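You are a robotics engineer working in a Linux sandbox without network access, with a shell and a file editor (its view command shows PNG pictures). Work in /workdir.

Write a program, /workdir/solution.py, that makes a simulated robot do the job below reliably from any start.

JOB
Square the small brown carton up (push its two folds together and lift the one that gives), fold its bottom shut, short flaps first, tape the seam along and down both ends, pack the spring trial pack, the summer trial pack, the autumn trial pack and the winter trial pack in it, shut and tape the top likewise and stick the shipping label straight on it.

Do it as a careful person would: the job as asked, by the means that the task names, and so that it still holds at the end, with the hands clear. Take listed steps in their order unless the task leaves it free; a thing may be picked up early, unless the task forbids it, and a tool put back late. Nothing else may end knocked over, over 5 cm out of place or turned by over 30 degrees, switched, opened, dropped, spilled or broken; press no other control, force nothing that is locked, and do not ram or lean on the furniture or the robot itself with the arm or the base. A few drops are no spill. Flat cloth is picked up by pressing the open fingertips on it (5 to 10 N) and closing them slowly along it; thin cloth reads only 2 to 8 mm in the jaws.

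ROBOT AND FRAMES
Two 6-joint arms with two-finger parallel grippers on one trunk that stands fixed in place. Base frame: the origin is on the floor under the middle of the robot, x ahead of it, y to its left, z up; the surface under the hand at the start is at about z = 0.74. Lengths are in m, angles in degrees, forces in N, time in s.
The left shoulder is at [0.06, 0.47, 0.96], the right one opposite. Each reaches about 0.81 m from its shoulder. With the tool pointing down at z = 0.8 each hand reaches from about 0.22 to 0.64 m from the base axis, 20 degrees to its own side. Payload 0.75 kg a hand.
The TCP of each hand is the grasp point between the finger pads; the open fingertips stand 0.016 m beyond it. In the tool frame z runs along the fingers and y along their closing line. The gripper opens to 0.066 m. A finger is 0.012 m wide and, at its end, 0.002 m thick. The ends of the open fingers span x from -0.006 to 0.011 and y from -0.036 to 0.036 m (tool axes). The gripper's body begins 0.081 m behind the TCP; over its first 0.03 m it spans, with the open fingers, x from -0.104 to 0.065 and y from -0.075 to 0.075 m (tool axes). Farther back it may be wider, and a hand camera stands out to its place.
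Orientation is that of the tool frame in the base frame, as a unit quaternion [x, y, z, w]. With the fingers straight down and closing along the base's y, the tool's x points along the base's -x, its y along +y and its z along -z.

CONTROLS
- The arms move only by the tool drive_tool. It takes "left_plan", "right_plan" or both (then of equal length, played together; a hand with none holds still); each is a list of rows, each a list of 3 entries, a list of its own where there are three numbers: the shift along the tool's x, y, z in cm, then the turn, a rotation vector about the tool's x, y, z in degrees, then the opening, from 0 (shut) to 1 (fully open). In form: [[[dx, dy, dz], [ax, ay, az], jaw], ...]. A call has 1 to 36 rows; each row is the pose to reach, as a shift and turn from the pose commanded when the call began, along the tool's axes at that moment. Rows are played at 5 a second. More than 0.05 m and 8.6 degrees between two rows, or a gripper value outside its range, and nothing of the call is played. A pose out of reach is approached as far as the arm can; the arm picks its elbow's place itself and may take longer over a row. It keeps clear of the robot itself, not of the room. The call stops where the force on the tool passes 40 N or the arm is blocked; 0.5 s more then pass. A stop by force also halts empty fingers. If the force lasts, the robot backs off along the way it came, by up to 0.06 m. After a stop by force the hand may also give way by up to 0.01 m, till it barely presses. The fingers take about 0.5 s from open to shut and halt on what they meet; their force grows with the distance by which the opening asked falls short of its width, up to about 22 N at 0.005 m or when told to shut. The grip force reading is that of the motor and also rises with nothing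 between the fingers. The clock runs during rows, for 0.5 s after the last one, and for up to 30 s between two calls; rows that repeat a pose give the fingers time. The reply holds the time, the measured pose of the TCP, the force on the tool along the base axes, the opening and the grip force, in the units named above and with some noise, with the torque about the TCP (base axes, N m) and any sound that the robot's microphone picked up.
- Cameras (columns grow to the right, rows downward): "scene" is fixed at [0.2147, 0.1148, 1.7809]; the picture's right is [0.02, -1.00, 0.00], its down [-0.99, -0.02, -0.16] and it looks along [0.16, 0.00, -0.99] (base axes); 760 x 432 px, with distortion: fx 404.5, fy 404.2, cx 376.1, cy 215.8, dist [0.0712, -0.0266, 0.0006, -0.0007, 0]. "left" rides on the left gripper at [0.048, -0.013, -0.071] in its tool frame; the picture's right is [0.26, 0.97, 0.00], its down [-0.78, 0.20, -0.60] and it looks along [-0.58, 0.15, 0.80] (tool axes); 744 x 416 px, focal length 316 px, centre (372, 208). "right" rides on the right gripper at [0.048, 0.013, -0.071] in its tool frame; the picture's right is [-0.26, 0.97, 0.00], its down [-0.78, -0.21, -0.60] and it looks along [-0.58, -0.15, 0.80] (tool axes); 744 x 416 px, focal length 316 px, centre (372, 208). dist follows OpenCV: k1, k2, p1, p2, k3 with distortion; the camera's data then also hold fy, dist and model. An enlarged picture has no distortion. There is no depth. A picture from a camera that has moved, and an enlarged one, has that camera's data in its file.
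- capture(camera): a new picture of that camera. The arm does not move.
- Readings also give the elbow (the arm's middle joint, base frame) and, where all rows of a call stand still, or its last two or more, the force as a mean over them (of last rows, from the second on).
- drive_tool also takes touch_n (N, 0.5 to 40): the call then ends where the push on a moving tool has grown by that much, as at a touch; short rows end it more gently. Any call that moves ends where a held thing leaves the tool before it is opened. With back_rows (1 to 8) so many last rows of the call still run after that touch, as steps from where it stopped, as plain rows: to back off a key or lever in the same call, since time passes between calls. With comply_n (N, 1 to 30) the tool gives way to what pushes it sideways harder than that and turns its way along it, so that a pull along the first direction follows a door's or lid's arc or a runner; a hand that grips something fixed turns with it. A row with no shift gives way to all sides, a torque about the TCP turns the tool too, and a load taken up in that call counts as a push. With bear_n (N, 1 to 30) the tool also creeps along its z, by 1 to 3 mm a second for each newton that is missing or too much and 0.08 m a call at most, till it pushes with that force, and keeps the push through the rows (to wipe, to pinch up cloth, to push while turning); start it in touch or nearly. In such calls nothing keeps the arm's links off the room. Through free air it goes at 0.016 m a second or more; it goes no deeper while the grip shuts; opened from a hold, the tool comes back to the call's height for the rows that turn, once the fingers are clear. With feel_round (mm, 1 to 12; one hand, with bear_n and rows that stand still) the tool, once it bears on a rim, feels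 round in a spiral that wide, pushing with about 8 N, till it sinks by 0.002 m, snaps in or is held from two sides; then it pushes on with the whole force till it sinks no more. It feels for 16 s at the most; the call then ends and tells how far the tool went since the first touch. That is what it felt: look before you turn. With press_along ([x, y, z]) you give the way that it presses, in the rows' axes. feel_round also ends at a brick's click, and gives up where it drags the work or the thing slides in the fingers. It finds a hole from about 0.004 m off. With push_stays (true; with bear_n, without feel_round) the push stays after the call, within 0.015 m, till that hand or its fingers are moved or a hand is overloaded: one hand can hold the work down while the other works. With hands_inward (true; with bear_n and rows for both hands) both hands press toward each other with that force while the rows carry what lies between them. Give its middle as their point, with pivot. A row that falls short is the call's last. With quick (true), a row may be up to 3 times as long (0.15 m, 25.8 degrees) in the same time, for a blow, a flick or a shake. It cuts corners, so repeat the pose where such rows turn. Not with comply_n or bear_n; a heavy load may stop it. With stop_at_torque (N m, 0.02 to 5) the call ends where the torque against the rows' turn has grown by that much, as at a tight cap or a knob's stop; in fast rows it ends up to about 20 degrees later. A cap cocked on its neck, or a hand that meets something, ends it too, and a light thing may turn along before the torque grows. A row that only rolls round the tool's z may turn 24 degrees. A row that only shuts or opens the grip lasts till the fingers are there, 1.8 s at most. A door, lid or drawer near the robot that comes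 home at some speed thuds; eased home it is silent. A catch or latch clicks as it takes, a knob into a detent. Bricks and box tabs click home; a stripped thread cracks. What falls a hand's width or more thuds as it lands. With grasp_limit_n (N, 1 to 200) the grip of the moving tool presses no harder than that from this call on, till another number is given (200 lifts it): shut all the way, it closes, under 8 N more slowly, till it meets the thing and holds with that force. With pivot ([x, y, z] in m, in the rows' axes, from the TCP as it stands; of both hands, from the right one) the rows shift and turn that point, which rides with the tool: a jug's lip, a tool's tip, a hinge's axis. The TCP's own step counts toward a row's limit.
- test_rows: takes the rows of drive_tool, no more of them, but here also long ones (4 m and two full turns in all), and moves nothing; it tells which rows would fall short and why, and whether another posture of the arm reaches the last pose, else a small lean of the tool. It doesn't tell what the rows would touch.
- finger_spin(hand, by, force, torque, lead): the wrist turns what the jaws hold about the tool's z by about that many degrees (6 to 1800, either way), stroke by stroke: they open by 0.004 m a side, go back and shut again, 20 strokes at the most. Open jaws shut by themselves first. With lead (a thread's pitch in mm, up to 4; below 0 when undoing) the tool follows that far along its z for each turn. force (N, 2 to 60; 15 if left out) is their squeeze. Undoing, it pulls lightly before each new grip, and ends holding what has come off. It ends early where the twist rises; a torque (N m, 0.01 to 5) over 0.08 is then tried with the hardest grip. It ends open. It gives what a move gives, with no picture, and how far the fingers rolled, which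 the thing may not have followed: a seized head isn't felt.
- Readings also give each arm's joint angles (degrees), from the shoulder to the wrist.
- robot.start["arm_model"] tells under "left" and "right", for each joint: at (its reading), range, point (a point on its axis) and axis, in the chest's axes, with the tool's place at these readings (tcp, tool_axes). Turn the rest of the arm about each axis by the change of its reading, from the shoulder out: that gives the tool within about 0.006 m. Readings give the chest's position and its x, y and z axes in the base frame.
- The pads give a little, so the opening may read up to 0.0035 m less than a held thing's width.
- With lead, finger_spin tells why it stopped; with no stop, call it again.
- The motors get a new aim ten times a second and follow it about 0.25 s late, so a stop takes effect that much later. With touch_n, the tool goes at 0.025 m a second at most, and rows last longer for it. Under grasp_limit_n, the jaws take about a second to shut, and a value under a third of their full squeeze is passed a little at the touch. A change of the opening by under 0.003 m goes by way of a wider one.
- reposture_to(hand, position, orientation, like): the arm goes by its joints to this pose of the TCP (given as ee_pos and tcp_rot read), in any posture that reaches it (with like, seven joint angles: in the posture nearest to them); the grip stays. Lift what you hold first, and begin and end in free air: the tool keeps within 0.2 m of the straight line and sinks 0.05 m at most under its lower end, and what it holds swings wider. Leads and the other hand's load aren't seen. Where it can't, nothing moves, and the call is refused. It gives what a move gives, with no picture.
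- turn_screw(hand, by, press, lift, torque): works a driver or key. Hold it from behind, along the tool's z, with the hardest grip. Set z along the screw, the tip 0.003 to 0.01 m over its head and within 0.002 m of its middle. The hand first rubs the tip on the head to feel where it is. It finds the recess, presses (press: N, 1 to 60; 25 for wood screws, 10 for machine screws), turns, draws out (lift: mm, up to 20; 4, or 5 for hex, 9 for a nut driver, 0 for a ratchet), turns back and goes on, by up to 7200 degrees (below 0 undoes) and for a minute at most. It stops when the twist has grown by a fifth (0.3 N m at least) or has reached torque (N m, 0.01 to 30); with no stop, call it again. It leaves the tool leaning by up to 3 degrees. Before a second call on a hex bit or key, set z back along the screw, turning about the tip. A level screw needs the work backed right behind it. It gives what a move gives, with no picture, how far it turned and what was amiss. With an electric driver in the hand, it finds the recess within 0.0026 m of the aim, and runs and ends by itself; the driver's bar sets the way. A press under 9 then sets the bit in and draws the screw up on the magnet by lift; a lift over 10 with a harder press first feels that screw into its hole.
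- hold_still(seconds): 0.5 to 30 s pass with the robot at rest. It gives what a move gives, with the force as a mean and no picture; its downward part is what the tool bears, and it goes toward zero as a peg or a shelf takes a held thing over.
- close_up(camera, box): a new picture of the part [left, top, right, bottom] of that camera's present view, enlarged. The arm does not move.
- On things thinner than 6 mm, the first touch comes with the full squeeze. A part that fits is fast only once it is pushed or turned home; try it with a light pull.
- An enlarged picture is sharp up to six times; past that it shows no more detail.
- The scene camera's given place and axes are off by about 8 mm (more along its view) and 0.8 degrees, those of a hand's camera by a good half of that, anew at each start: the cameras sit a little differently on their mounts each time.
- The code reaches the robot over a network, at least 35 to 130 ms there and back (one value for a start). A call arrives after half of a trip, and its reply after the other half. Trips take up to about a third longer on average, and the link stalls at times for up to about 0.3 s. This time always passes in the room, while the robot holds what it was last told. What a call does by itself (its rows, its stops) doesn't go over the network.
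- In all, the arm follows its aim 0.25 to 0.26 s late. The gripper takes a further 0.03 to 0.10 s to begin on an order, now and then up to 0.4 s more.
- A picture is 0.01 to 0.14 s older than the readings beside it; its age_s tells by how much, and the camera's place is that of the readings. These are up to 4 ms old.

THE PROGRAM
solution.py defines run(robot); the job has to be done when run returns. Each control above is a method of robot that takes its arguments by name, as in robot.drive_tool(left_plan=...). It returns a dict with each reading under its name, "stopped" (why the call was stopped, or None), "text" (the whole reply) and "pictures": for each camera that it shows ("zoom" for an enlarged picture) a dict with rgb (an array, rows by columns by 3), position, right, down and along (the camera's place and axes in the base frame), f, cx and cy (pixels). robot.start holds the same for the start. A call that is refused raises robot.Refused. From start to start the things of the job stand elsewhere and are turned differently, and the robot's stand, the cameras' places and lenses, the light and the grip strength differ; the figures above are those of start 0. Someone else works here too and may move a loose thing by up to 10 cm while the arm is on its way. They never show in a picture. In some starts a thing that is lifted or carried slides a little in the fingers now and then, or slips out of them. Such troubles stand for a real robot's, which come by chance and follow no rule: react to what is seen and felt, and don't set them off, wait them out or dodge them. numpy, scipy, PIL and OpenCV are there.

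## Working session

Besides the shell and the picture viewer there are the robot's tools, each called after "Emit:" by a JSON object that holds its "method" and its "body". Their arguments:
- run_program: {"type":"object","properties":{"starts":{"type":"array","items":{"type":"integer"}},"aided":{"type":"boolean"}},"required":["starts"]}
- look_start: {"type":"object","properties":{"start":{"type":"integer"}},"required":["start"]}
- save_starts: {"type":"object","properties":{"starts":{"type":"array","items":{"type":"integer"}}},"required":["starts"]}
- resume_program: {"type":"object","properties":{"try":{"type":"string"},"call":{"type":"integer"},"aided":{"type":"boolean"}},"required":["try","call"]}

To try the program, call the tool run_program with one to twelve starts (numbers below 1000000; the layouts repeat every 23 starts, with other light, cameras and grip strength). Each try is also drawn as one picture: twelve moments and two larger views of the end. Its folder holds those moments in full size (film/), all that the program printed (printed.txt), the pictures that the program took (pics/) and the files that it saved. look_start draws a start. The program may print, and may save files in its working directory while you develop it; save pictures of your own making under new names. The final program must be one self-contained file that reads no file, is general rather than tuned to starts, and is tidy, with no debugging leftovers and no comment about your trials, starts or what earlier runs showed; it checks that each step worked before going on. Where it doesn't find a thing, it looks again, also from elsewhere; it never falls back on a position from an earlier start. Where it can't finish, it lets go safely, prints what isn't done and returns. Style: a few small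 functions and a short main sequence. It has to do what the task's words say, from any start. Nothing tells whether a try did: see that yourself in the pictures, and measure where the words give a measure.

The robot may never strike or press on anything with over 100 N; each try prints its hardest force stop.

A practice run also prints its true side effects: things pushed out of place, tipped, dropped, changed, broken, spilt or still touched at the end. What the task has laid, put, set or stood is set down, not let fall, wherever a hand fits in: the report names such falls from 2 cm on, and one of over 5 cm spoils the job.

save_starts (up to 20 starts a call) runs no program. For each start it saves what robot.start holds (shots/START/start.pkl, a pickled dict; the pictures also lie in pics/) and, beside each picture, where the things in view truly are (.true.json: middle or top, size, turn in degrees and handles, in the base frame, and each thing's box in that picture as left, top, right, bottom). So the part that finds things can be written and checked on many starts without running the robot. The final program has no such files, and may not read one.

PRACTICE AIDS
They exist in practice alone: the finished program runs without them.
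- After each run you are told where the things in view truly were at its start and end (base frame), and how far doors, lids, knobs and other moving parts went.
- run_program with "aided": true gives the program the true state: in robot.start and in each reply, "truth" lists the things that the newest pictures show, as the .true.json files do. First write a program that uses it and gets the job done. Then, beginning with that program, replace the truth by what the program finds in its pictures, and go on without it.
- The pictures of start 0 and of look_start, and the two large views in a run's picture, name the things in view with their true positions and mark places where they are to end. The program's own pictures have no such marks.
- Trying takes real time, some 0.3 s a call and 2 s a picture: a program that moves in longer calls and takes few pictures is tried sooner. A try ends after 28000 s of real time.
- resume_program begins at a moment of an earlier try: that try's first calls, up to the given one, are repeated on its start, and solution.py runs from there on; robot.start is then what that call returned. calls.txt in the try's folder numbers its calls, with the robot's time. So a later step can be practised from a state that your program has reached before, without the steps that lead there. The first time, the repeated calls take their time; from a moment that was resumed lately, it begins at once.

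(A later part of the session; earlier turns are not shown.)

```bash
cd /workdir; cat src/exp.py src/things.py src/main.py; cat runs/103_start273/log.txt | cut -c1-220 | tail -40; ls runs/103_start273 runs/103_start273/film runs/103_start273/data runs/103_start273/pics
```

```text
def gun_test(robot):
    g,eye=job(robot,stop=1)
    home=eye.gun(); v=variant([0,1,2,3])
    def truth(tag):
        eye.view(); t=g.robot.truth['red tape gun']; log('TRUE',tag,'#%d'%g.robot.n,t['centre'],t['yaw'],t['tilt'])
    def fetch():
        truth('before'); eye.gun_place=home
        persist(g,eye,fetch_gun,tries=2); truth('after')
    if v<2:
        F=lifted(site(eye,*FLIPPING),0.029); drag_gun(g,home,F); flip_gun(g,eye.gun()); truth('flipped')
        G,lie=eye.dropped_gun(); drag_gun(g,G,place(0.53,-0.45,[106,56][v],home[2,3])); fetch()
        if v==1:
            drag_gun(g,eye.gun(),place(0.57,-0.4,127,home[2,3])); G=eye.gun(); slide(g,'right',G[:3,3]+0.029*Z,0.07*X,16); fetch()
    else:
        take_gun(g,eye); T=place(*[(0.6,-0.42,110),(0.52,-0.42,60)][v-2],TABLE+0.062)@turn(X,-90)@holding(42)
        q=min((joints('right',lifted(T,0.1),np.array(n,float)) for n in ([0,0,90,90,60,0],[0,0,90,-90,-60,0])),key=lambda q:np.abs(q-g.angles('right')).max())
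        g.glide(right=(lifted(T,0.1),q),rate=6); settle(g,'right',lifted(T,0.02)); g.go('right',lifted(g.aim['right'],-0.02),None); g.load=None; g.go('right',1.0)
        g.go('right',g.aim['right']@shift(0,0,-0.05),lifted(g.aim['right']@shift(0,0,-0.05),0.18)); let_go(g); fetch()
    log('done',g.last['clock'])


# ------------------------------------------------------------------ things

LENGTH, WIDTH, HEIGHT, FLAP, BOARD = 0.22, 0.15, 0.101, 0.075, 0.0035
HINGE = (0.1118, 0.0768)               # from the carton's middle to the hinges of its short and its long flaps
UPRIGHT, UPSIDE_DOWN = HEIGHT + 0.004, HEIGHT + FLAP + 0.001       # heights of the upper hinges, where the carton's frame is
OPEN, FOLDED, SHUT = "open", "folded", "shut"
PACKS = ("spring", "summer", "autumn", "winter")
PACK = np.array([0.052, 0.09, 0.04])
LABEL = (0.114, 0.076)
FEEDER = np.array([0.12, 0.118, 0.075])
BODY = np.array([[x, y * side, z] for side in (-1, 0, 1) for x, y, z in (                # corners of the gripper's body
    (0.015, 0.075, -0.068), (-0.015, 0.075, -0.068), (0.068, 0.03, -0.065), (0.045, 0.03, -0.05), (-0.104, 0.02, -0.09), (-0.06, 0.02, -0.09))])
PRONGS = np.array([[x, side * (0.0404 - 0.44 * z), z] for side in (-1, 1) for x in (-0.012, 0.014)       # outsides of the open fingers
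                   for z in (0.0145, -0.005, -0.02, -0.035, -0.05)])
HANDLE, ROLLER = np.array([-0.078, -0.024, 0]), np.array([0.106, -0.06, 0])     # from the middle of the gun's roll
GUN_WEIGHT = 5.0
GUN_LIES = {"flat": np.eye(4), "over": turn(X, 180, HANDLE), "on its rim": shift(0.026 * Z) @ turn(Y, -24) @ turn(X, -90)}


def run(robot):
    rig = Rig(robot)
    eye = Eye(rig)
    for done, (_, step, *arguments) in enumerate(STEPS):
        try:
            persist(rig, eye, step, *arguments)
        except (Failed, robot.Refused):
            print("Not done: " + ", ".join(dict.fromkeys(what for what, *_ in STEPS[done:])) + ".")
            return
    print("The carton is packed, taped and labelled.")
== 0 getting the bearings call 1 t 0.0
  cal lllllllrrrrrrrr [ 0.7  0.5  0.5  0.8  5.4  0.4  0.4  0.4 11.   0.3  0.6  0.1  2.2  1.2  0.9  1.3  0.3  0.2] sure 0.80
  edge 0.206 cam [ 0.2366 -0.0113  1.8253] rest [ 0.2672 -0.43  ]
  tube #44 0.402 -0.047 -90 a0 true a2 err (2 -2 -0.0) m0.97 0.8s
  trim left [0.0006 0.0012 0.2324] 0.9886046648025513
  bias left [-0.1 -0.1 -0.2  0.8  0.5 -0.2]
  tube #48 0.401 -0.047 -90 a0 true a2 err (1 -2 0.3) m0.97 0.2s
  trim right [0.0029 0.0069 0.5705] 0.971051037311554
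  bias right [ 0.9 -0.2 -0.7 -2.8  1.4  0.6]
FINISHED call 51 t 120.3
  gun #53 0.449 -0.464 11 err (1 -2 0.7) m0.96 2.0s
VARIANT 0 12:49:08
   drag 0.0217
  gun #63 0.516 -0.468 1 err (2 -3 0.6) m0.95 2.1s
   flip 0.0218
   flip 0.0216
  #71 drive_tool: stopped in row 12 (right hand): the force on the tool passed its limit at 40 N (the readin | 
CRASH Stopped('stopped in row 12 (right hand): the force on the tool passed its limit at 40 N (the readings are from after the stop); the commanded pose is now the measured one') play:340 < <genexpr>:296 < move:296 < go:
runs/103_start273:
calls.txt
ck
data
film
film.png
log.txt
pics
printed.txt
solution.py

runs/103_start273/data:
0004_show_zoom.pkl
0006_show_zoom.pkl
0008_show_zoom.pkl
0010_show_zoom.pkl
0012_show_zoom.pkl
0014_show_zoom.pkl
0016_show_zoom.pkl
0018_show_zoom.pkl
0020_show_zoom.pkl
0024_show_zoom.pkl
0026_show_zoom.pkl
0028_show_zoom.pkl
0030_show_zoom.pkl
0032_show_zoom.pkl
0034_show_zoom.pkl
0036_show_zoom.pkl
0038_show_zoom.pkl
0040_show_zoom.pkl
0042_find_edge_scene.pkl
0043_find_tube_scene.pkl
0044_tube_zoom.pkl
0046_trim_wrist_left.pkl
0048_tube_zoom.pkl
0050_trim_wrist_right.pkl
0052_gun_scene.pkl
0053_gun_zoom.pkl
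0062_gun_scene.pkl
0063_gun_zoom.pkl

runs/103_start273/film:
00_0s.png
01_10s.png
02_24s.png
03_40s.png
04_54s.png
05_70s.png
06_97s.png
07_110s.png
08_120s.png
09_136s.png
10_144s.png
11_158s.png

runs/103_start273/pics:
000_left.json
000_left.png
000_right.json
000_right.png
000_scene.json
000_scene.png
001_scene.json
001_scene.png
005_zoom.json
005_zoom.png
007_zoom.json
007_zoom.png
010_zoom.json
010_zoom.png
013_zoom.json
013_zoom.png
015_zoom.json
015_zoom.png
018_zoom.json
018_zoom.png
020_zoom.json
020_zoom.png
023_zoom.json
023_zoom.png
025_zoom.json
025_zoom.png
031_zoom.json
031_zoom.png
034_zoom.json
034_zoom.png
036_zoom.json
036_zoom.png
039_zoom.json
039_zoom.png
041_zoom.json
041_zoom.png
044_zoom.json
044_zoom.png
046_zoom.json
046_zoom.png
049_zoom.json
049_zoom.png
052_zoom.json
052_zoom.png
054_scene.json
054_scene.png
055_scene.json
055_scene.png
056_zoom.json
056_zoom.png
058_left.json
058_left.png
061_zoom.json
061_zoom.png
063_right.json
063_right.png
065_scene.json
065_scene.png
066_zoom.json
066_zoom.png
077_scene.json
077_scene.png
078_zoom.json
078_zoom.png
```

View /workdir/runs/103_start273/film.png

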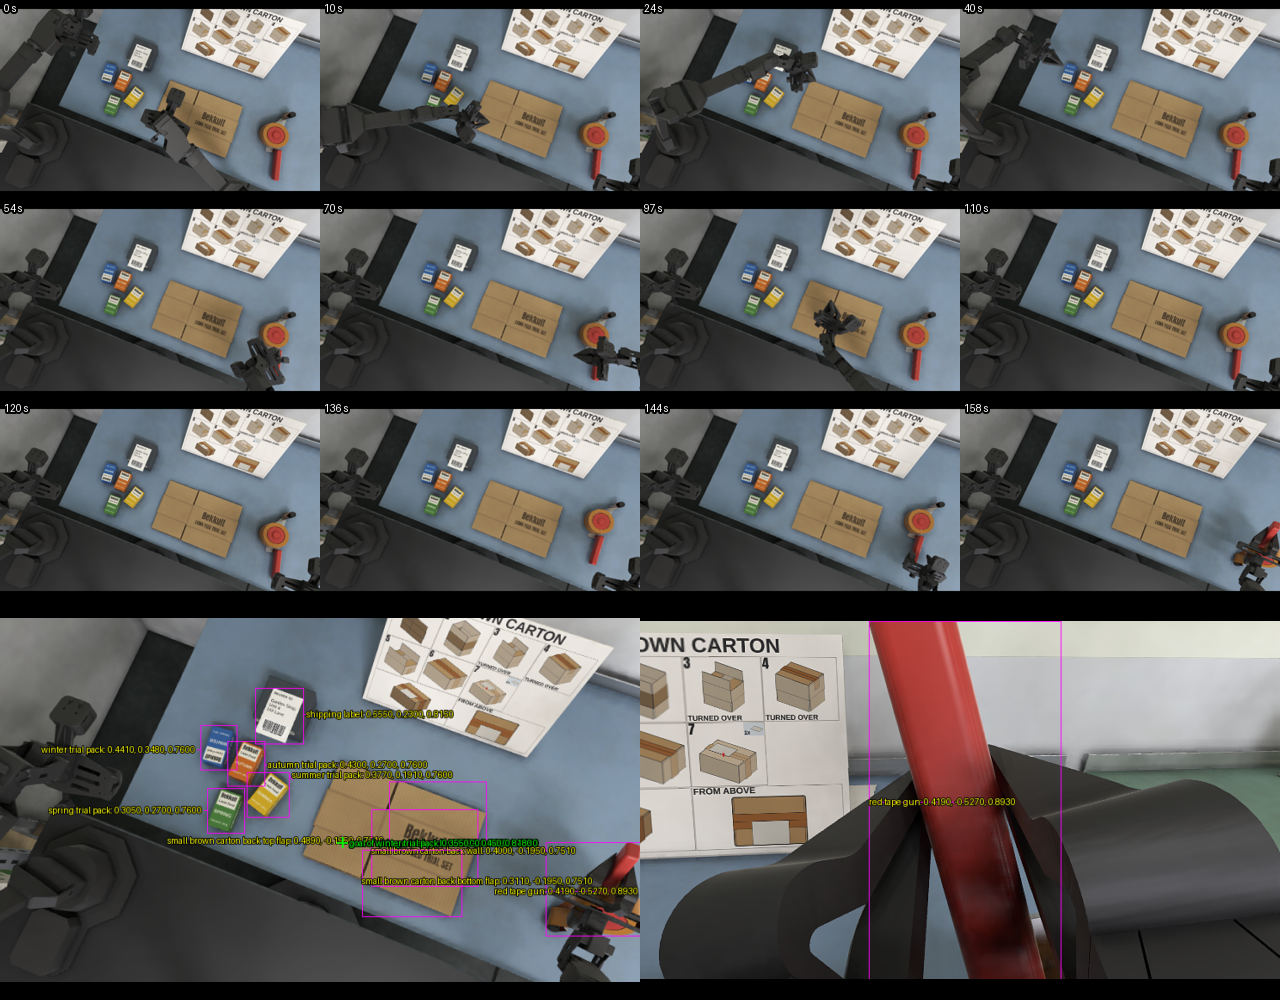

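```bash
cd /workdir; cat src/core.py src/rig.py
```

```text
import re

import cv2
import numpy as np
from scipy.optimize import least_squares
from scipy.spatial.transform import Rotation

SIDES = ("left", "right")
TABLE = 0.74
TIP = 0.016                      # fingertips beyond the TCP
JAW = 0.066                      # widest opening
LIMITS = np.array([[-175, 175], [-104, 70], [2, 178], [-175, 175], [-105, 126], [-175, 175]], float)
UPPER, CRANK, FORE, HAND = 0.3059, 11.23, 0.3, 0.2
X, Y, Z = np.eye(3)
STIFF = np.radians([68, 320, 300, 120, 200, 1000])       # of the joints, in N m per degree
EASY = np.array([0, 0, 90, 0, 60, 0.0])


class Failed(Exception):
    """A step of the job cannot be done."""


class Stopped(Failed):
    """A move has ended early."""


class Slipped(Failed):
    """What a hand carried has left it."""


# ---------------------------------------------------------------- geometry

def unit(v):
    v = np.asarray(v, float)
    return v / np.linalg.norm(v)


def wrap(a, period=360.0):
    return (a + period / 2) % period - period / 2


def sind(a):
    return np.sin(np.radians(a))


def cosd(a):
    return np.cos(np.radians(a))


def heading(v):
    return float(np.degrees(np.arctan2(v[1], v[0])))


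def shift(*p):
    T = np.eye(4)
    T[:3, 3] = p[0] if len(p) == 1 else p
    return T


def turn(axis, angle, about=(0, 0, 0)):
    T = np.eye(4)
    T[:3, :3] = cv2.Rodrigues(unit(axis) * np.radians(angle))[0]
    T[:3, 3] = np.asarray(about, float) - T[:3, :3] @ about
    return T


def rotvec(T):
    return Rotation.from_matrix(T[:3, :3]).as_rotvec(degrees=True)


def twist(v):
    """Pose from a shift (m) and a rotation vector (degrees)."""
    T = shift(v[:3])
    T[:3, :3] = cv2.Rodrigues(np.radians(np.asarray(v[3:6], float)))[0]
    return T


def inv(T):
    return np.linalg.inv(T)


def apply(T, points):
    return np.asarray(points, float) @ T[:3, :3].T + T[:3, 3]


def tool(p, z, x=None, y=None):
    """Pose at p with its z axis along z and its x (or y) axis as near as may be to the one given."""
    z = unit(z)
    y = unit(np.cross(z, x)) if y is None else unit(np.cross(z, np.cross(y, z)))
    T = shift(p)
    T[:3, :3] = np.column_stack([np.cross(y, z), y, z])
    return T


def finger(p, toward, lean, roll=0.0):
    """Fingertips at p, pointing down and leaning toward a heading; at no roll the hand's camera is underneath."""
    return shift(p) @ turn(Z, toward) @ turn(Y, 180 - lean) @ turn(Z, roll) @ shift(0, 0, -TIP)


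def place(x, y, yaw=0.0, z=TABLE):
    return shift(x, y, z) @ turn(Z, yaw)


def numbers(T):
    return [T[0, 3], T[1, 3], heading(T[:3, 0])]


def lifted(T, height):
    return shift(0, 0, height) @ T


def close(A, B, distance, angle):
    return np.linalg.norm(A[:2, 3] - B[:2, 3]) < distance and abs(wrap(heading(A[:3, 0]) - heading(B[:3, 0]))) < angle


# -------------------------------------------------------------- kinematics

def mirror(side):
    return 1.0 if side == "right" else -1.0


def shoulder(side):
    return np.array([0.06, -0.47 * mirror(side), 0.96])


def links(side, q):
    """Frames of the elbow, the wrist and the TCP for joint angles q."""
    s = mirror(side)
    elbow = shift(shoulder(side)) @ turn(Z, s * q[0]) @ turn(Y, q[1]) @ shift(UPPER * sind(CRANK), 0, UPPER * cosd(CRANK))
    wrist = elbow @ turn(Y, q[2] - 90) @ shift(FORE, 0, 0) @ turn(X, s * q[3]) @ turn(Y, q[4])
    return elbow, wrist, wrist @ turn(X, s * q[5]) @ shift(HAND, 0, 0) @ turn(Y, 90)


def joints(side, T, near):
    """Joint angles for the pose T that continue from the angles near; None if it is too far away."""
    s = mirror(side)
    w = T[:3, 3] - HAND * T[:3, 2] - shoulder(side)
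    d = np.linalg.norm(w)
    if not 0.05 < d < UPPER + FORE - 0.002:
        return None
    yaw = heading(w)
    lean = heading([w[2], np.hypot(w[0], w[1])]) - np.degrees(np.arccos((UPPER**2 + d * d - FORE**2) / (2 * UPPER * d)))
    pitch = lean + 90 - np.degrees(np.arccos((UPPER**2 + FORE**2 - d * d) / (2 * UPPER * FORE)))
    M = turn(Y, -pitch) @ turn(Z, -yaw) @ T @ turn(Y, -90)
    a, b, c = heading([-M[2, 0], M[1, 0]]), np.degrees(np.arccos(np.clip(M[0, 0], -1, 1))), heading([M[0, 2], M[0, 1]])
    options = [np.array([s * yaw, lean - CRANK, pitch + 90 - lean + CRANK,
                         near[3] + wrap(s * a + k - near[3]), -b if k else b, near[5] + wrap(s * c + k - near[5])])
               for k in (0, 180)]
    return min(options, key=lambda q: np.abs(q - near).sum())


def posture(side, T, flipped=False):
    """Joint angles for the pose T with the wrist bent the usual way, or the other way."""
    q = joints(side, T, np.zeros(6))
    if q is not None and (q[4] < 0) != flipped:
        q[3:] = wrap(q[3] + 180), -q[4], wrap(q[5] + 180)
    return q


def margin(q):
    """Degrees to the nearest joint limit."""
    return -99.0 if q is None else float(min((q - LIMITS[:, 0]).min(), (LIMITS[:, 1] - q).min()))


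def yielding(side, q, force, point=(0, 0, 0)):
    """By how many degrees the soft joints have to be aimed off for a point of the tool to exert this force."""
    J = np.array([apply(links(side, q + d)[2], point) - apply(links(side, q)[2], point) for d in 0.01 * np.eye(6)]) / 0.01
    return np.degrees(J) @ force / STIFF


def give(side, q, force):
    """How far the aim has to lie beyond the TCP for the soft arm to exert this force."""
    return 100 * (links(side, q + yielding(side, q, force) / 100)[2] - links(side, q)[2])[:3, 3]


def biased(side, T, bias, near):
    """Where the tool is if the joints are turned by the bias from the angles that give the pose T."""
    q = joints(side, T, near)
    q = near if q is None else q
    return links(side, q + bias)[2] @ inv(links(side, q)[2]) @ T


def between(A, B, step, angle, count=None):
    """Poses from A (left out) to B: a straight line, the fingers swinging the shortest way while they roll."""
    axis = np.cross(A[:3, 2], B[:3, 2])
    swing = heading([A[:3, 2] @ B[:3, 2], np.linalg.norm(axis)])
    axis = axis if swing > 1e-6 else X
    roll = heading((turn(axis, swing) @ A)[:3, :3].T @ B[:3, 0])
    n = count or int(max(1, np.ceil(np.linalg.norm(B[:3, 3] - A[:3, 3]) / step), np.ceil(np.hypot(swing, roll) / angle)))
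    poses = []
    for t in np.arange(1, n + 1) / n:
        T = turn(axis, swing * t) @ A @ turn(Z, roll * t)
        T[:3, 3] = A[:3, 3] + t * (B[:3, 3] - A[:3, 3])
        poses.append(T)
    return poses


def follow(side, poses, q):
    """The least margin to the joint limits along the poses, and the joint angles at their end."""
    worst = 99.0
    for T in poses:
        p = joints(side, T, q)
        worst = min(worst, margin(p))
        q = q if p is None else p
    return worst, q


# ------------------------------------------------------------------ motion

def lowest(T):
    """Height of the lowest point of a hand."""
    return apply(T, np.vstack([BODY, TIP * Z]))[:, 2].min()


class Rig:
    """The robot, moved by true poses in the base frame."""

    def __init__(self, robot):
        self.robot, self.last, self.load = robot, robot.start, None
        self.bias = {s: np.zeros(6) for s in SIDES}       # true joint angles less their readings
        self.rest = {s: finger([0.27, -0.43 * mirror(s), 1.02], 0, 10) for s in SIDES}
        self.sent = {s: self.reading(s) for s in SIDES}
        self.jaw = {s: float(np.clip(round(self.width(s) / JAW, 1), 0, 1)) for s in SIDES}

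    @property
    def aim(self):
        return {s: self.true(s, T) for s, T in self.sent.items()}

    def true(self, side, T):
        return biased(side, T, self.bias[side], self.angles(side))

    def reading(self, side):
        T = shift(self.last[side + "_ee_pos"])
        T[:3, :3] = Rotation.from_quat(self.last[side + "_tcp_rot"]).as_matrix()
        return T

    def pose(self, side):
        return self.true(side, self.reading(side))

    def angles(self, side):
        return np.delete(np.array(self.last[side + "_joint angles"], float), 2)

    def width(self, side):
        return self.last[side + "_gripper_width"]

    def force(self, side):
        return np.array(self.last[side + "_ft_force"])

    def legs(self, side, ways, step, angle):
        """Start, end, number of rows and opening for each of the ways: a pose, an opening, both, or None to wait."""
        A, jaw, q, legs = self.sent[side], self.jaw[side], self.angles(side), []
        for way in ways:
            B, jaw = way if isinstance(way, tuple) else (None, jaw if way is None else way) if np.ndim(way) == 0 else (way, jaw)
            if B is not None:
                worst, q = follow(side, between(A, B, 0.03, 7), q); self.warn(side, worst, B, q)
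            B = A if B is None else biased(side, B, -self.bias[side], q)
            legs.append((A, B, len(between(A, B, step, angle)), jaw))
            A = B
        return legs

    def warn(self, *a):
        pass

    def move(self, left=None, right=None, step=0.03, angle=7.0, **options):
        """Take one or both hands through their ways, in step with each other. Returns False if stopped early."""
        plans = {s: w if isinstance(w, list) else [w] for s, w in zip(SIDES, (left, right)) if w is not None}
        count = max(len(w) for w in plans.values())
        legs = {s: self.legs(s, w + [None] * (count - len(w)), step, angle) for s, w in plans.items()}
        rows = {s: [] for s in plans}
        for k in range(count):
            n = max(legs[s][k][2] for s in plans)
            for s in plans:
                A, B, _, jaw = legs[s][k]
                rows[s] += [(T, jaw) for T in between(A, B, step, angle, n)]
        total = len(next(iter(rows.values())))
        size = int(np.ceil(total / np.ceil(total / 36)))
        return all(self.play({s: r[k:k + size] for s, r in rows.items()}, options) for k in range(0, total, size))

    def go(self, side, *ways, **options):
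        return self.move(**{side: list(ways)}, **options)

    def glide(self, jaw=None, rate=8.0, **goals):
        """Go through free air to a goal (pose, joint angles) for one or both hands, turning all joints evenly."""
        starts = {s: joints(s, self.aim[s], self.angles(s)) for s in goals}
        starts = {s: self.angles(s) if q is None else q for s, q in starts.items()}
        if any(margin(q) < 0 for _, q in goals.values()):
            raise Failed("a pose is out of reach")
        count = max(np.abs(q - starts[s]).max() / rate for s, (_, q) in goals.items())
        for _ in range(2):
            count, paths = int(count + 1), {}
            for s, (T, q) in goals.items():
                path = [links(s, p)[2] for p in np.linspace(starts[s], q, count + 1)]
                paths[s] = [lifted(P, max(0, min(lowest(path[0]), lowest(T)) - lowest(P))) for P in path[:-1]] + [T]
            count *= max([1] + [len(between(A, B, 0.0042, 0.79)) / 10 for path in paths.values() for A, B in zip(path, path[1:])])
        self.move(**{s: [(T, self.jaw[s] if jaw is None else jaw) for T in path[1:]] for s, path in paths.items()}, step=0.045, angle=8.3)

    def fly(self, left=None, right=None, jaw=None, flipped=False):
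        self.glide(jaw, **{s: (T, posture(s, T, flipped)) for s, T in zip(SIDES, (left, right)) if T is not None})

    def play(self, rows, options):
        plans = {}
        for s, r in rows.items():
            steps = [(inv(self.sent[s]) @ T, jaw) for T, jaw in r]
            plans[s + "_plan"] = [[(100 * D[:3, 3]).tolist(), rotvec(D).tolist(), float(jaw)] for D, jaw in steps]
        self.last = self.robot.drive_tool(**plans, **options)
        text, why = self.last["text"], self.last["stopped"]
        stopped, before = "out of reach" in text or why, self.aim
        for s, r in rows.items():
            self.sent[s], self.jaw[s] = self.reached(s, r) if stopped else r[-1]
        if stopped and "row's line" not in text:
            self.sent.update({s: self.reading(s) for s in (SIDES if why else rows)})
        short = np.array(re.findall(r"row (\d+): [^;]*; short by ([\d.]+) m and ([\d.]+) degrees", text), float).reshape(-1, 3)
        if why and "held thing left" in why:
            if self.load and "(%s hand" % self.load[0] in why:
                load, self.load = self.load[1], None
                raise Slipped(load + " has slipped out of the fingers")
            return self.resume(rows, int(re.search(r"row (\d+)", why).group(1)) - 1, before, options)
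        if len(short) and not why and (short[:, 1:] < [0.012, 7]).all() and short[0, 0] > (len(r) > 1):
            return short[0, 0] == len(r) or self.resume(rows, int(short[0, 0]), {}, options)
        if stopped and not options.get("touch_n"):
            raise Stopped(why or "a pose is out of reach")
        return not stopped

    def resume(self, rows, done, others, options):
        rest = {s: [(self.true(s, T), jaw) for T, jaw in r[done:] or r[-1:]] for s, r in rows.items()}
        return self.move(**{**others, **rest}, **options)

    def reached(self, side, rows):
        """The point of the rows' path nearest to where the tool stopped."""
        now, A, near = self.reading(side), self.sent[side], []
        for B, jaw in rows:
            near += [(T, jaw) for T in [A] + between(A, B, 0.001, 0.5)]
            A = B
        return min(near, key=lambda r: np.linalg.norm(r[0][:3, 3] - now[:3, 3]) + 0.002 * np.linalg.norm(rotvec(inv(r[0]) @ now)))

    def look(self, camera, box=None):
        if box is None:
            return self.robot.capture(camera=camera)["pictures"][camera]
        return self.robot.close_up(camera=camera, box=box)["pictures"]["zoom"]

    def repose(self, side, T, q):
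        """Go to a pose by the joints, ending in the posture nearest to the joint angles q."""
        T = biased(side, T, -self.bias[side], q)
        self.last = self.robot.reposture_to(hand=side, position=T[:3, 3].tolist(), like=np.insert(q, 2, 0).tolist(),
                                            orientation=Rotation.from_matrix(T[:3, :3]).as_quat().tolist())
        self.sent[side] = T
```

```bash
cd /workdir; cat tmp/ed.py; cat tmp/v3.py; cat src/dev.py | head -130
```

```text
class Ed:
    def __init__(s,name): s.f='/workdir/src/%s.py'%name; s.s=open(s.f).read()
    def sub(s,a,b):
        assert s.s.count(a)==1,(s.s.count(a),a)
        s.s=s.s.replace(a,b); return s
    def cut(s,a,b,new):
        assert s.s.count(a)==1,(s.s.count(a),a)
        i=s.s.index(a); j=s.s.index(b,i) if b else len(s.s)
        s.s=s.s[:i]+new+s.s[j:]; return s
    def save(s): open(s.f,'w').write(s.s)
exec(open('/workdir/tmp/lib.py').read()); exec(open('/workdir/src/dev.py').read())
for y in (15,-15):
    g=dry(); flip_gun(g,place(0.52,-0.46,y,0.769))


# ================= development only
import pickle, time, os, sys, json, copy, glob
np.set_printoptions(precision=4, suppress=True, linewidth=200)
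LOG=open('log.txt','a') if os.path.basename(os.path.dirname(os.getcwd()))=='runs' else sys.stdout
def log(*a):
    print(*a,file=LOG); LOG.flush()
def print(*a,**k):
    import builtins; builtins.print(*a,**k)
    if not k and LOG is not sys.stdout: log('PRINT',*a)
class Spy:
    def __init__(s,robot):
        s.g=None; s.eye=None; s.r=robot; s.start=robot.start; s.Refused=robot.Refused; s.n=0; s.truth={}; s.now={}; s.note(robot.start)
    def note(s,r):
        if 'truth' in r:
            s.now={t['name'].replace('small brown carton','C').strip():t for t in r['truth']}
            s.truth.update(s.now)
    def __getattr__(s,name):
        f=getattr(s.r,name)
        def call(**kw):
            if s.g is not None and s.n: snap(s.g,str(s.n))
            r=f(**kw); s.n+=1; s.note(r)
            lines=[l for l in r['text'].split('\n') if not l.strip().startswith(('clock','left_','right_','chest','left j','right j','stops so far')) and l.strip() and 'times; it has' not in l and not (l.startswith('heard: rip') and 'snap' not in l)]
            if (r.get('stopped') and 'as much as was asked' not in r['stopped']) or (not r.get('stopped') and lines and name not in('capture','close_up')): log('  #%d %s:'%(s.n,name),str(r.get('stopped') or '')[:90],'|',' / '.join(l[:200] for l in lines if l not in str(r.get('stopped')) and str(r.get('stopped')) not in l))
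            if name in('capture','close_up') and s.eye is not None:
                pic=dict(r['pictures']['zoom' if name=='close_up' else kw['camera']]); pic['rgb']=cv2.imencode('.png',pic['rgb'],[cv2.IMWRITE_PNG_COMPRESSION,1])[1]
                fr=sys._getframe(1); tags=[]
                while fr and len(tags)<1:
                    if fr.f_code.co_name not in('look','view','hand_view','find','area','search','from_above','<lambda>'): tags.append(fr.f_code.co_name)
                    fr=fr.f_back
                os.makedirs('data',exist_ok=True)
                pickle.dump(dict(tag=tags[0],camera=kw['camera'],pic=pic,now=s.now,truth=dict(s.truth),last={a:b for a,b in s.g.last.items() if a not in('pictures','truth')},bias=s.g.bias,eye=eye_state(s.eye)),open('data/%04d_%s_%s.pkl'%(s.n,tags[0],kw['camera'] if name=='capture' or kw['camera']!='scene' else 'zoom'),'wb'))
            return r
        return call
Rig.warn=lambda s,side,worst,B,q: worst<0 and log('  LIMIT',side,round(worst,1),B[:3,3],q.round(0))
def eye_state(e):
    d={k:v for k,v in e.__dict__.items() if k!='rig'}
    if 'whole' in d: d['whole']={k:v for k,v in d['whole'].__dict__.items() if k not in('rgb','light','chroma','hidden')}
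    return d
def show(g,h,tag=''):
    P=g.pose(h); A=g.aim[h]
    log(tag,h[0],'#%d t%.0f'%(g.robot.n,g.last['clock']),'p',P[:3,3],'e',((P-A)[:3,3]*1000).round(0),rotvec(P@inv(A)).round(1),'F',g.force(h),'M',g.last[h+'_moment'],'w',g.width(h),'q',g.angles(h).round(0))
def snap(g,name):
    os.makedirs('ck',exist_ok=True)
    d={k:v for k,v in g.__dict__.items() if k!='robot'}
    d['last']={k:v for k,v in d['last'].items() if k!='pictures'}; d['aim']=g.aim
    pickle.dump((d,eye_state(g.robot.eye) if g.robot.eye else None,g.robot.n,g.robot.truth),open('ck/%s.pkl'%name,'wb'))
def begin(robot,run=None,name=None):
    spy=Spy(robot)
    if run is None:
        g=Rig(spy); eye=Seen(g); g.k=0; g.task=''
    else:
        d,e,n,truth=pickle.load(open(sorted(glob.glob('/workdir/runs/%s*/ck/%s.pkl'%(run,name)),key=len)[0],'rb')); d.pop('aim'); g=Rig.__new__(Rig); g.__dict__.update(d); g.robot=spy; spy.n=n; spy.truth={**truth,**spy.truth}
        eye=Seen.__new__(Seen); eye.__dict__.update(e); eye.rig=g; w=View.__new__(View); w.__dict__.update(e['whole']); eye.whole=w
        log('resumed at',n,'clock',g.last['clock'],robot.start.get('clock'))
    spy.g=g; spy.eye=eye; return g,eye
def CF(g):
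    t=g.robot.truth
    if 'C' in g.robot.now or 'C inside' not in g.robot.now:
        c=t['C']; return shift(c['centre'][0],c['centre'][1],0.74)@turn(Z,c['yaw'])
    c=t['C inside']; return shift(c['top'][0],c['top'][1],0.74)@turn(Z,c['yaw'])@shift(0,0.045,0)
def twall(g):
    t=g.robot.now
    for k in('C left wall','C right wall'):
        if k in t: return t[k]['now']
    if 'C back wall' in t: return 180-t['C back wall']['now']
    return g.robot.truth['C left wall']['now']
def BF(g):
    t=g.robot.now
    if 'C' in t:
        c=t['C']; up=c['centre'][2]>0.83; a=twall(g)
        return place(c['centre'][0],c['centre'][1],c['yaw'],0.917 if up else 0.845)@shift(0.075*cosd(a),0.0768*sind(a) if up else -0.0768*sind(a),0)
    t=t.get('C inside') or g.robot.truth['C inside']
    return place(t['top'][0],t['top'][1],t['yaw'],0.917 if t['top'][2]>0.88 else 0.845)
def tflaps(g):
    up=BF(g)[2,3]>0.88; w='bottom' if up else 'top'
    return [round(g.robot.truth.get('C %s %s flap'%(n,w),{}).get('now',0)) for n in ('front' if up else 'back','back' if up else 'front','left','right')]
def TP(g,name):
    t=g.robot.truth[name]; return place(t['centre'][0],t['centre'][1],t['yaw'])
def GF(g):
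    t=g.robot.truth['red tape gun']; return place(t['centre'][0],t['centre'][1],t['yaw'],0.769)@shift(0.036,0.008,0)
def gun_true(g):
    t=g.robot.truth['red tape gun']; c=np.array(t['centre']); d=np.array(t['handles'][0])-c
    y=(g.pose('right')@inv(holding(45)))[:3,1]
    A=tool(c,d,y=y); R=tool([-0.036,-0.008,0],[-0.0943,-0.0167,0],y=Y)
    return A@inv(R)
def dump(g,*keys):
    for k,v in sorted(g.robot.now.items()):
        if k.startswith(keys or 'C'): log('   ',k,{a:b for a,b in v.items() if a not in('name','box','moves','shut_open','handles','size')})
def variant(options):
    import fcntl
    with open('/workdir/tmp/counter','a+') as f:
        fcntl.flock(f,fcntl.LOCK_EX); f.seek(0); n=len(f.read()); f.write('x')
    v=options[n%len(options)]; log('VARIANT',v,time.strftime('%H:%M:%S')); return v
class Dry:
    """kinematic stand-in for the robot"""
    Refused=Exception; n=0
    def __init__(s,aim=None,q=None):
        s.aim=aim or {h:finger([0.27,-0.43*mirror(h),1.02],0,10) for h in SIDES}; s.q=q or {h:joints(h,s.aim[h],np.array([0,0,90,0,60,0.])) for h in SIDES}
        s.w={h:0.066 for h in SIDES}; s.t=0; s.verbose=False; s.start=s.reply()
    def reply(s):
        r={'clock':s.t,'text':'','stopped':None,'pictures':{}}
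        for h in SIDES:
            r.update({h+'_ee_pos':s.aim[h][:3,3].tolist(),h+'_tcp_rot':Rotation.from_matrix(s.aim[h][:3,:3]).as_quat().tolist(),h+'_joint angles':np.insert(s.q[h],2,0).tolist(),h+'_gripper_width':s.w[h],h+'_ft_force':[0,0,0],h+'_moment':[0,0,0]})
        return r
    def drive_tool(s,**kw):
        out=''
        for h in SIDES:
            rows=kw.get(h+'_plan')
            if not rows: continue
            n=len(rows)
            A=s.aim[h]; worst=99; fast=0; low=99
            for d,a,j in rows:
                T=A@twist([*(np.array(d)/100),*a]); q=joints(h,T,s.q[h]); worst=min(worst,margin(q))
                if q is not None: fast=max(fast,np.abs(q-s.q[h]).max()); s.q[h]=q; low=min(low,q[2])
            s.aim[h]=T; s.w[h]=j*JAW
            out+=' %s m%.0f f%.0f e%.0f %s'%(h[0],worst,fast,low,s.q[h].round(0).astype(int))
        s.t+=n/5+0.5; print('  dry t%.0f'%s.t,out); return s.reply()
    def reposture_to(s,hand,position,orientation,like):
        T=shift(position); T[:3,:3]=Rotation.from_quat(orientation).as_matrix(); s.aim[hand]=T; s.q[hand]=joints(hand,T,np.delete(like,2)); print('  repose',hand,s.q[hand].round(0)); return s.reply()
    def capture(s,**k): return s.reply()
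    close_up=hold_still=capture
def dry(): return Rig(Dry())
```

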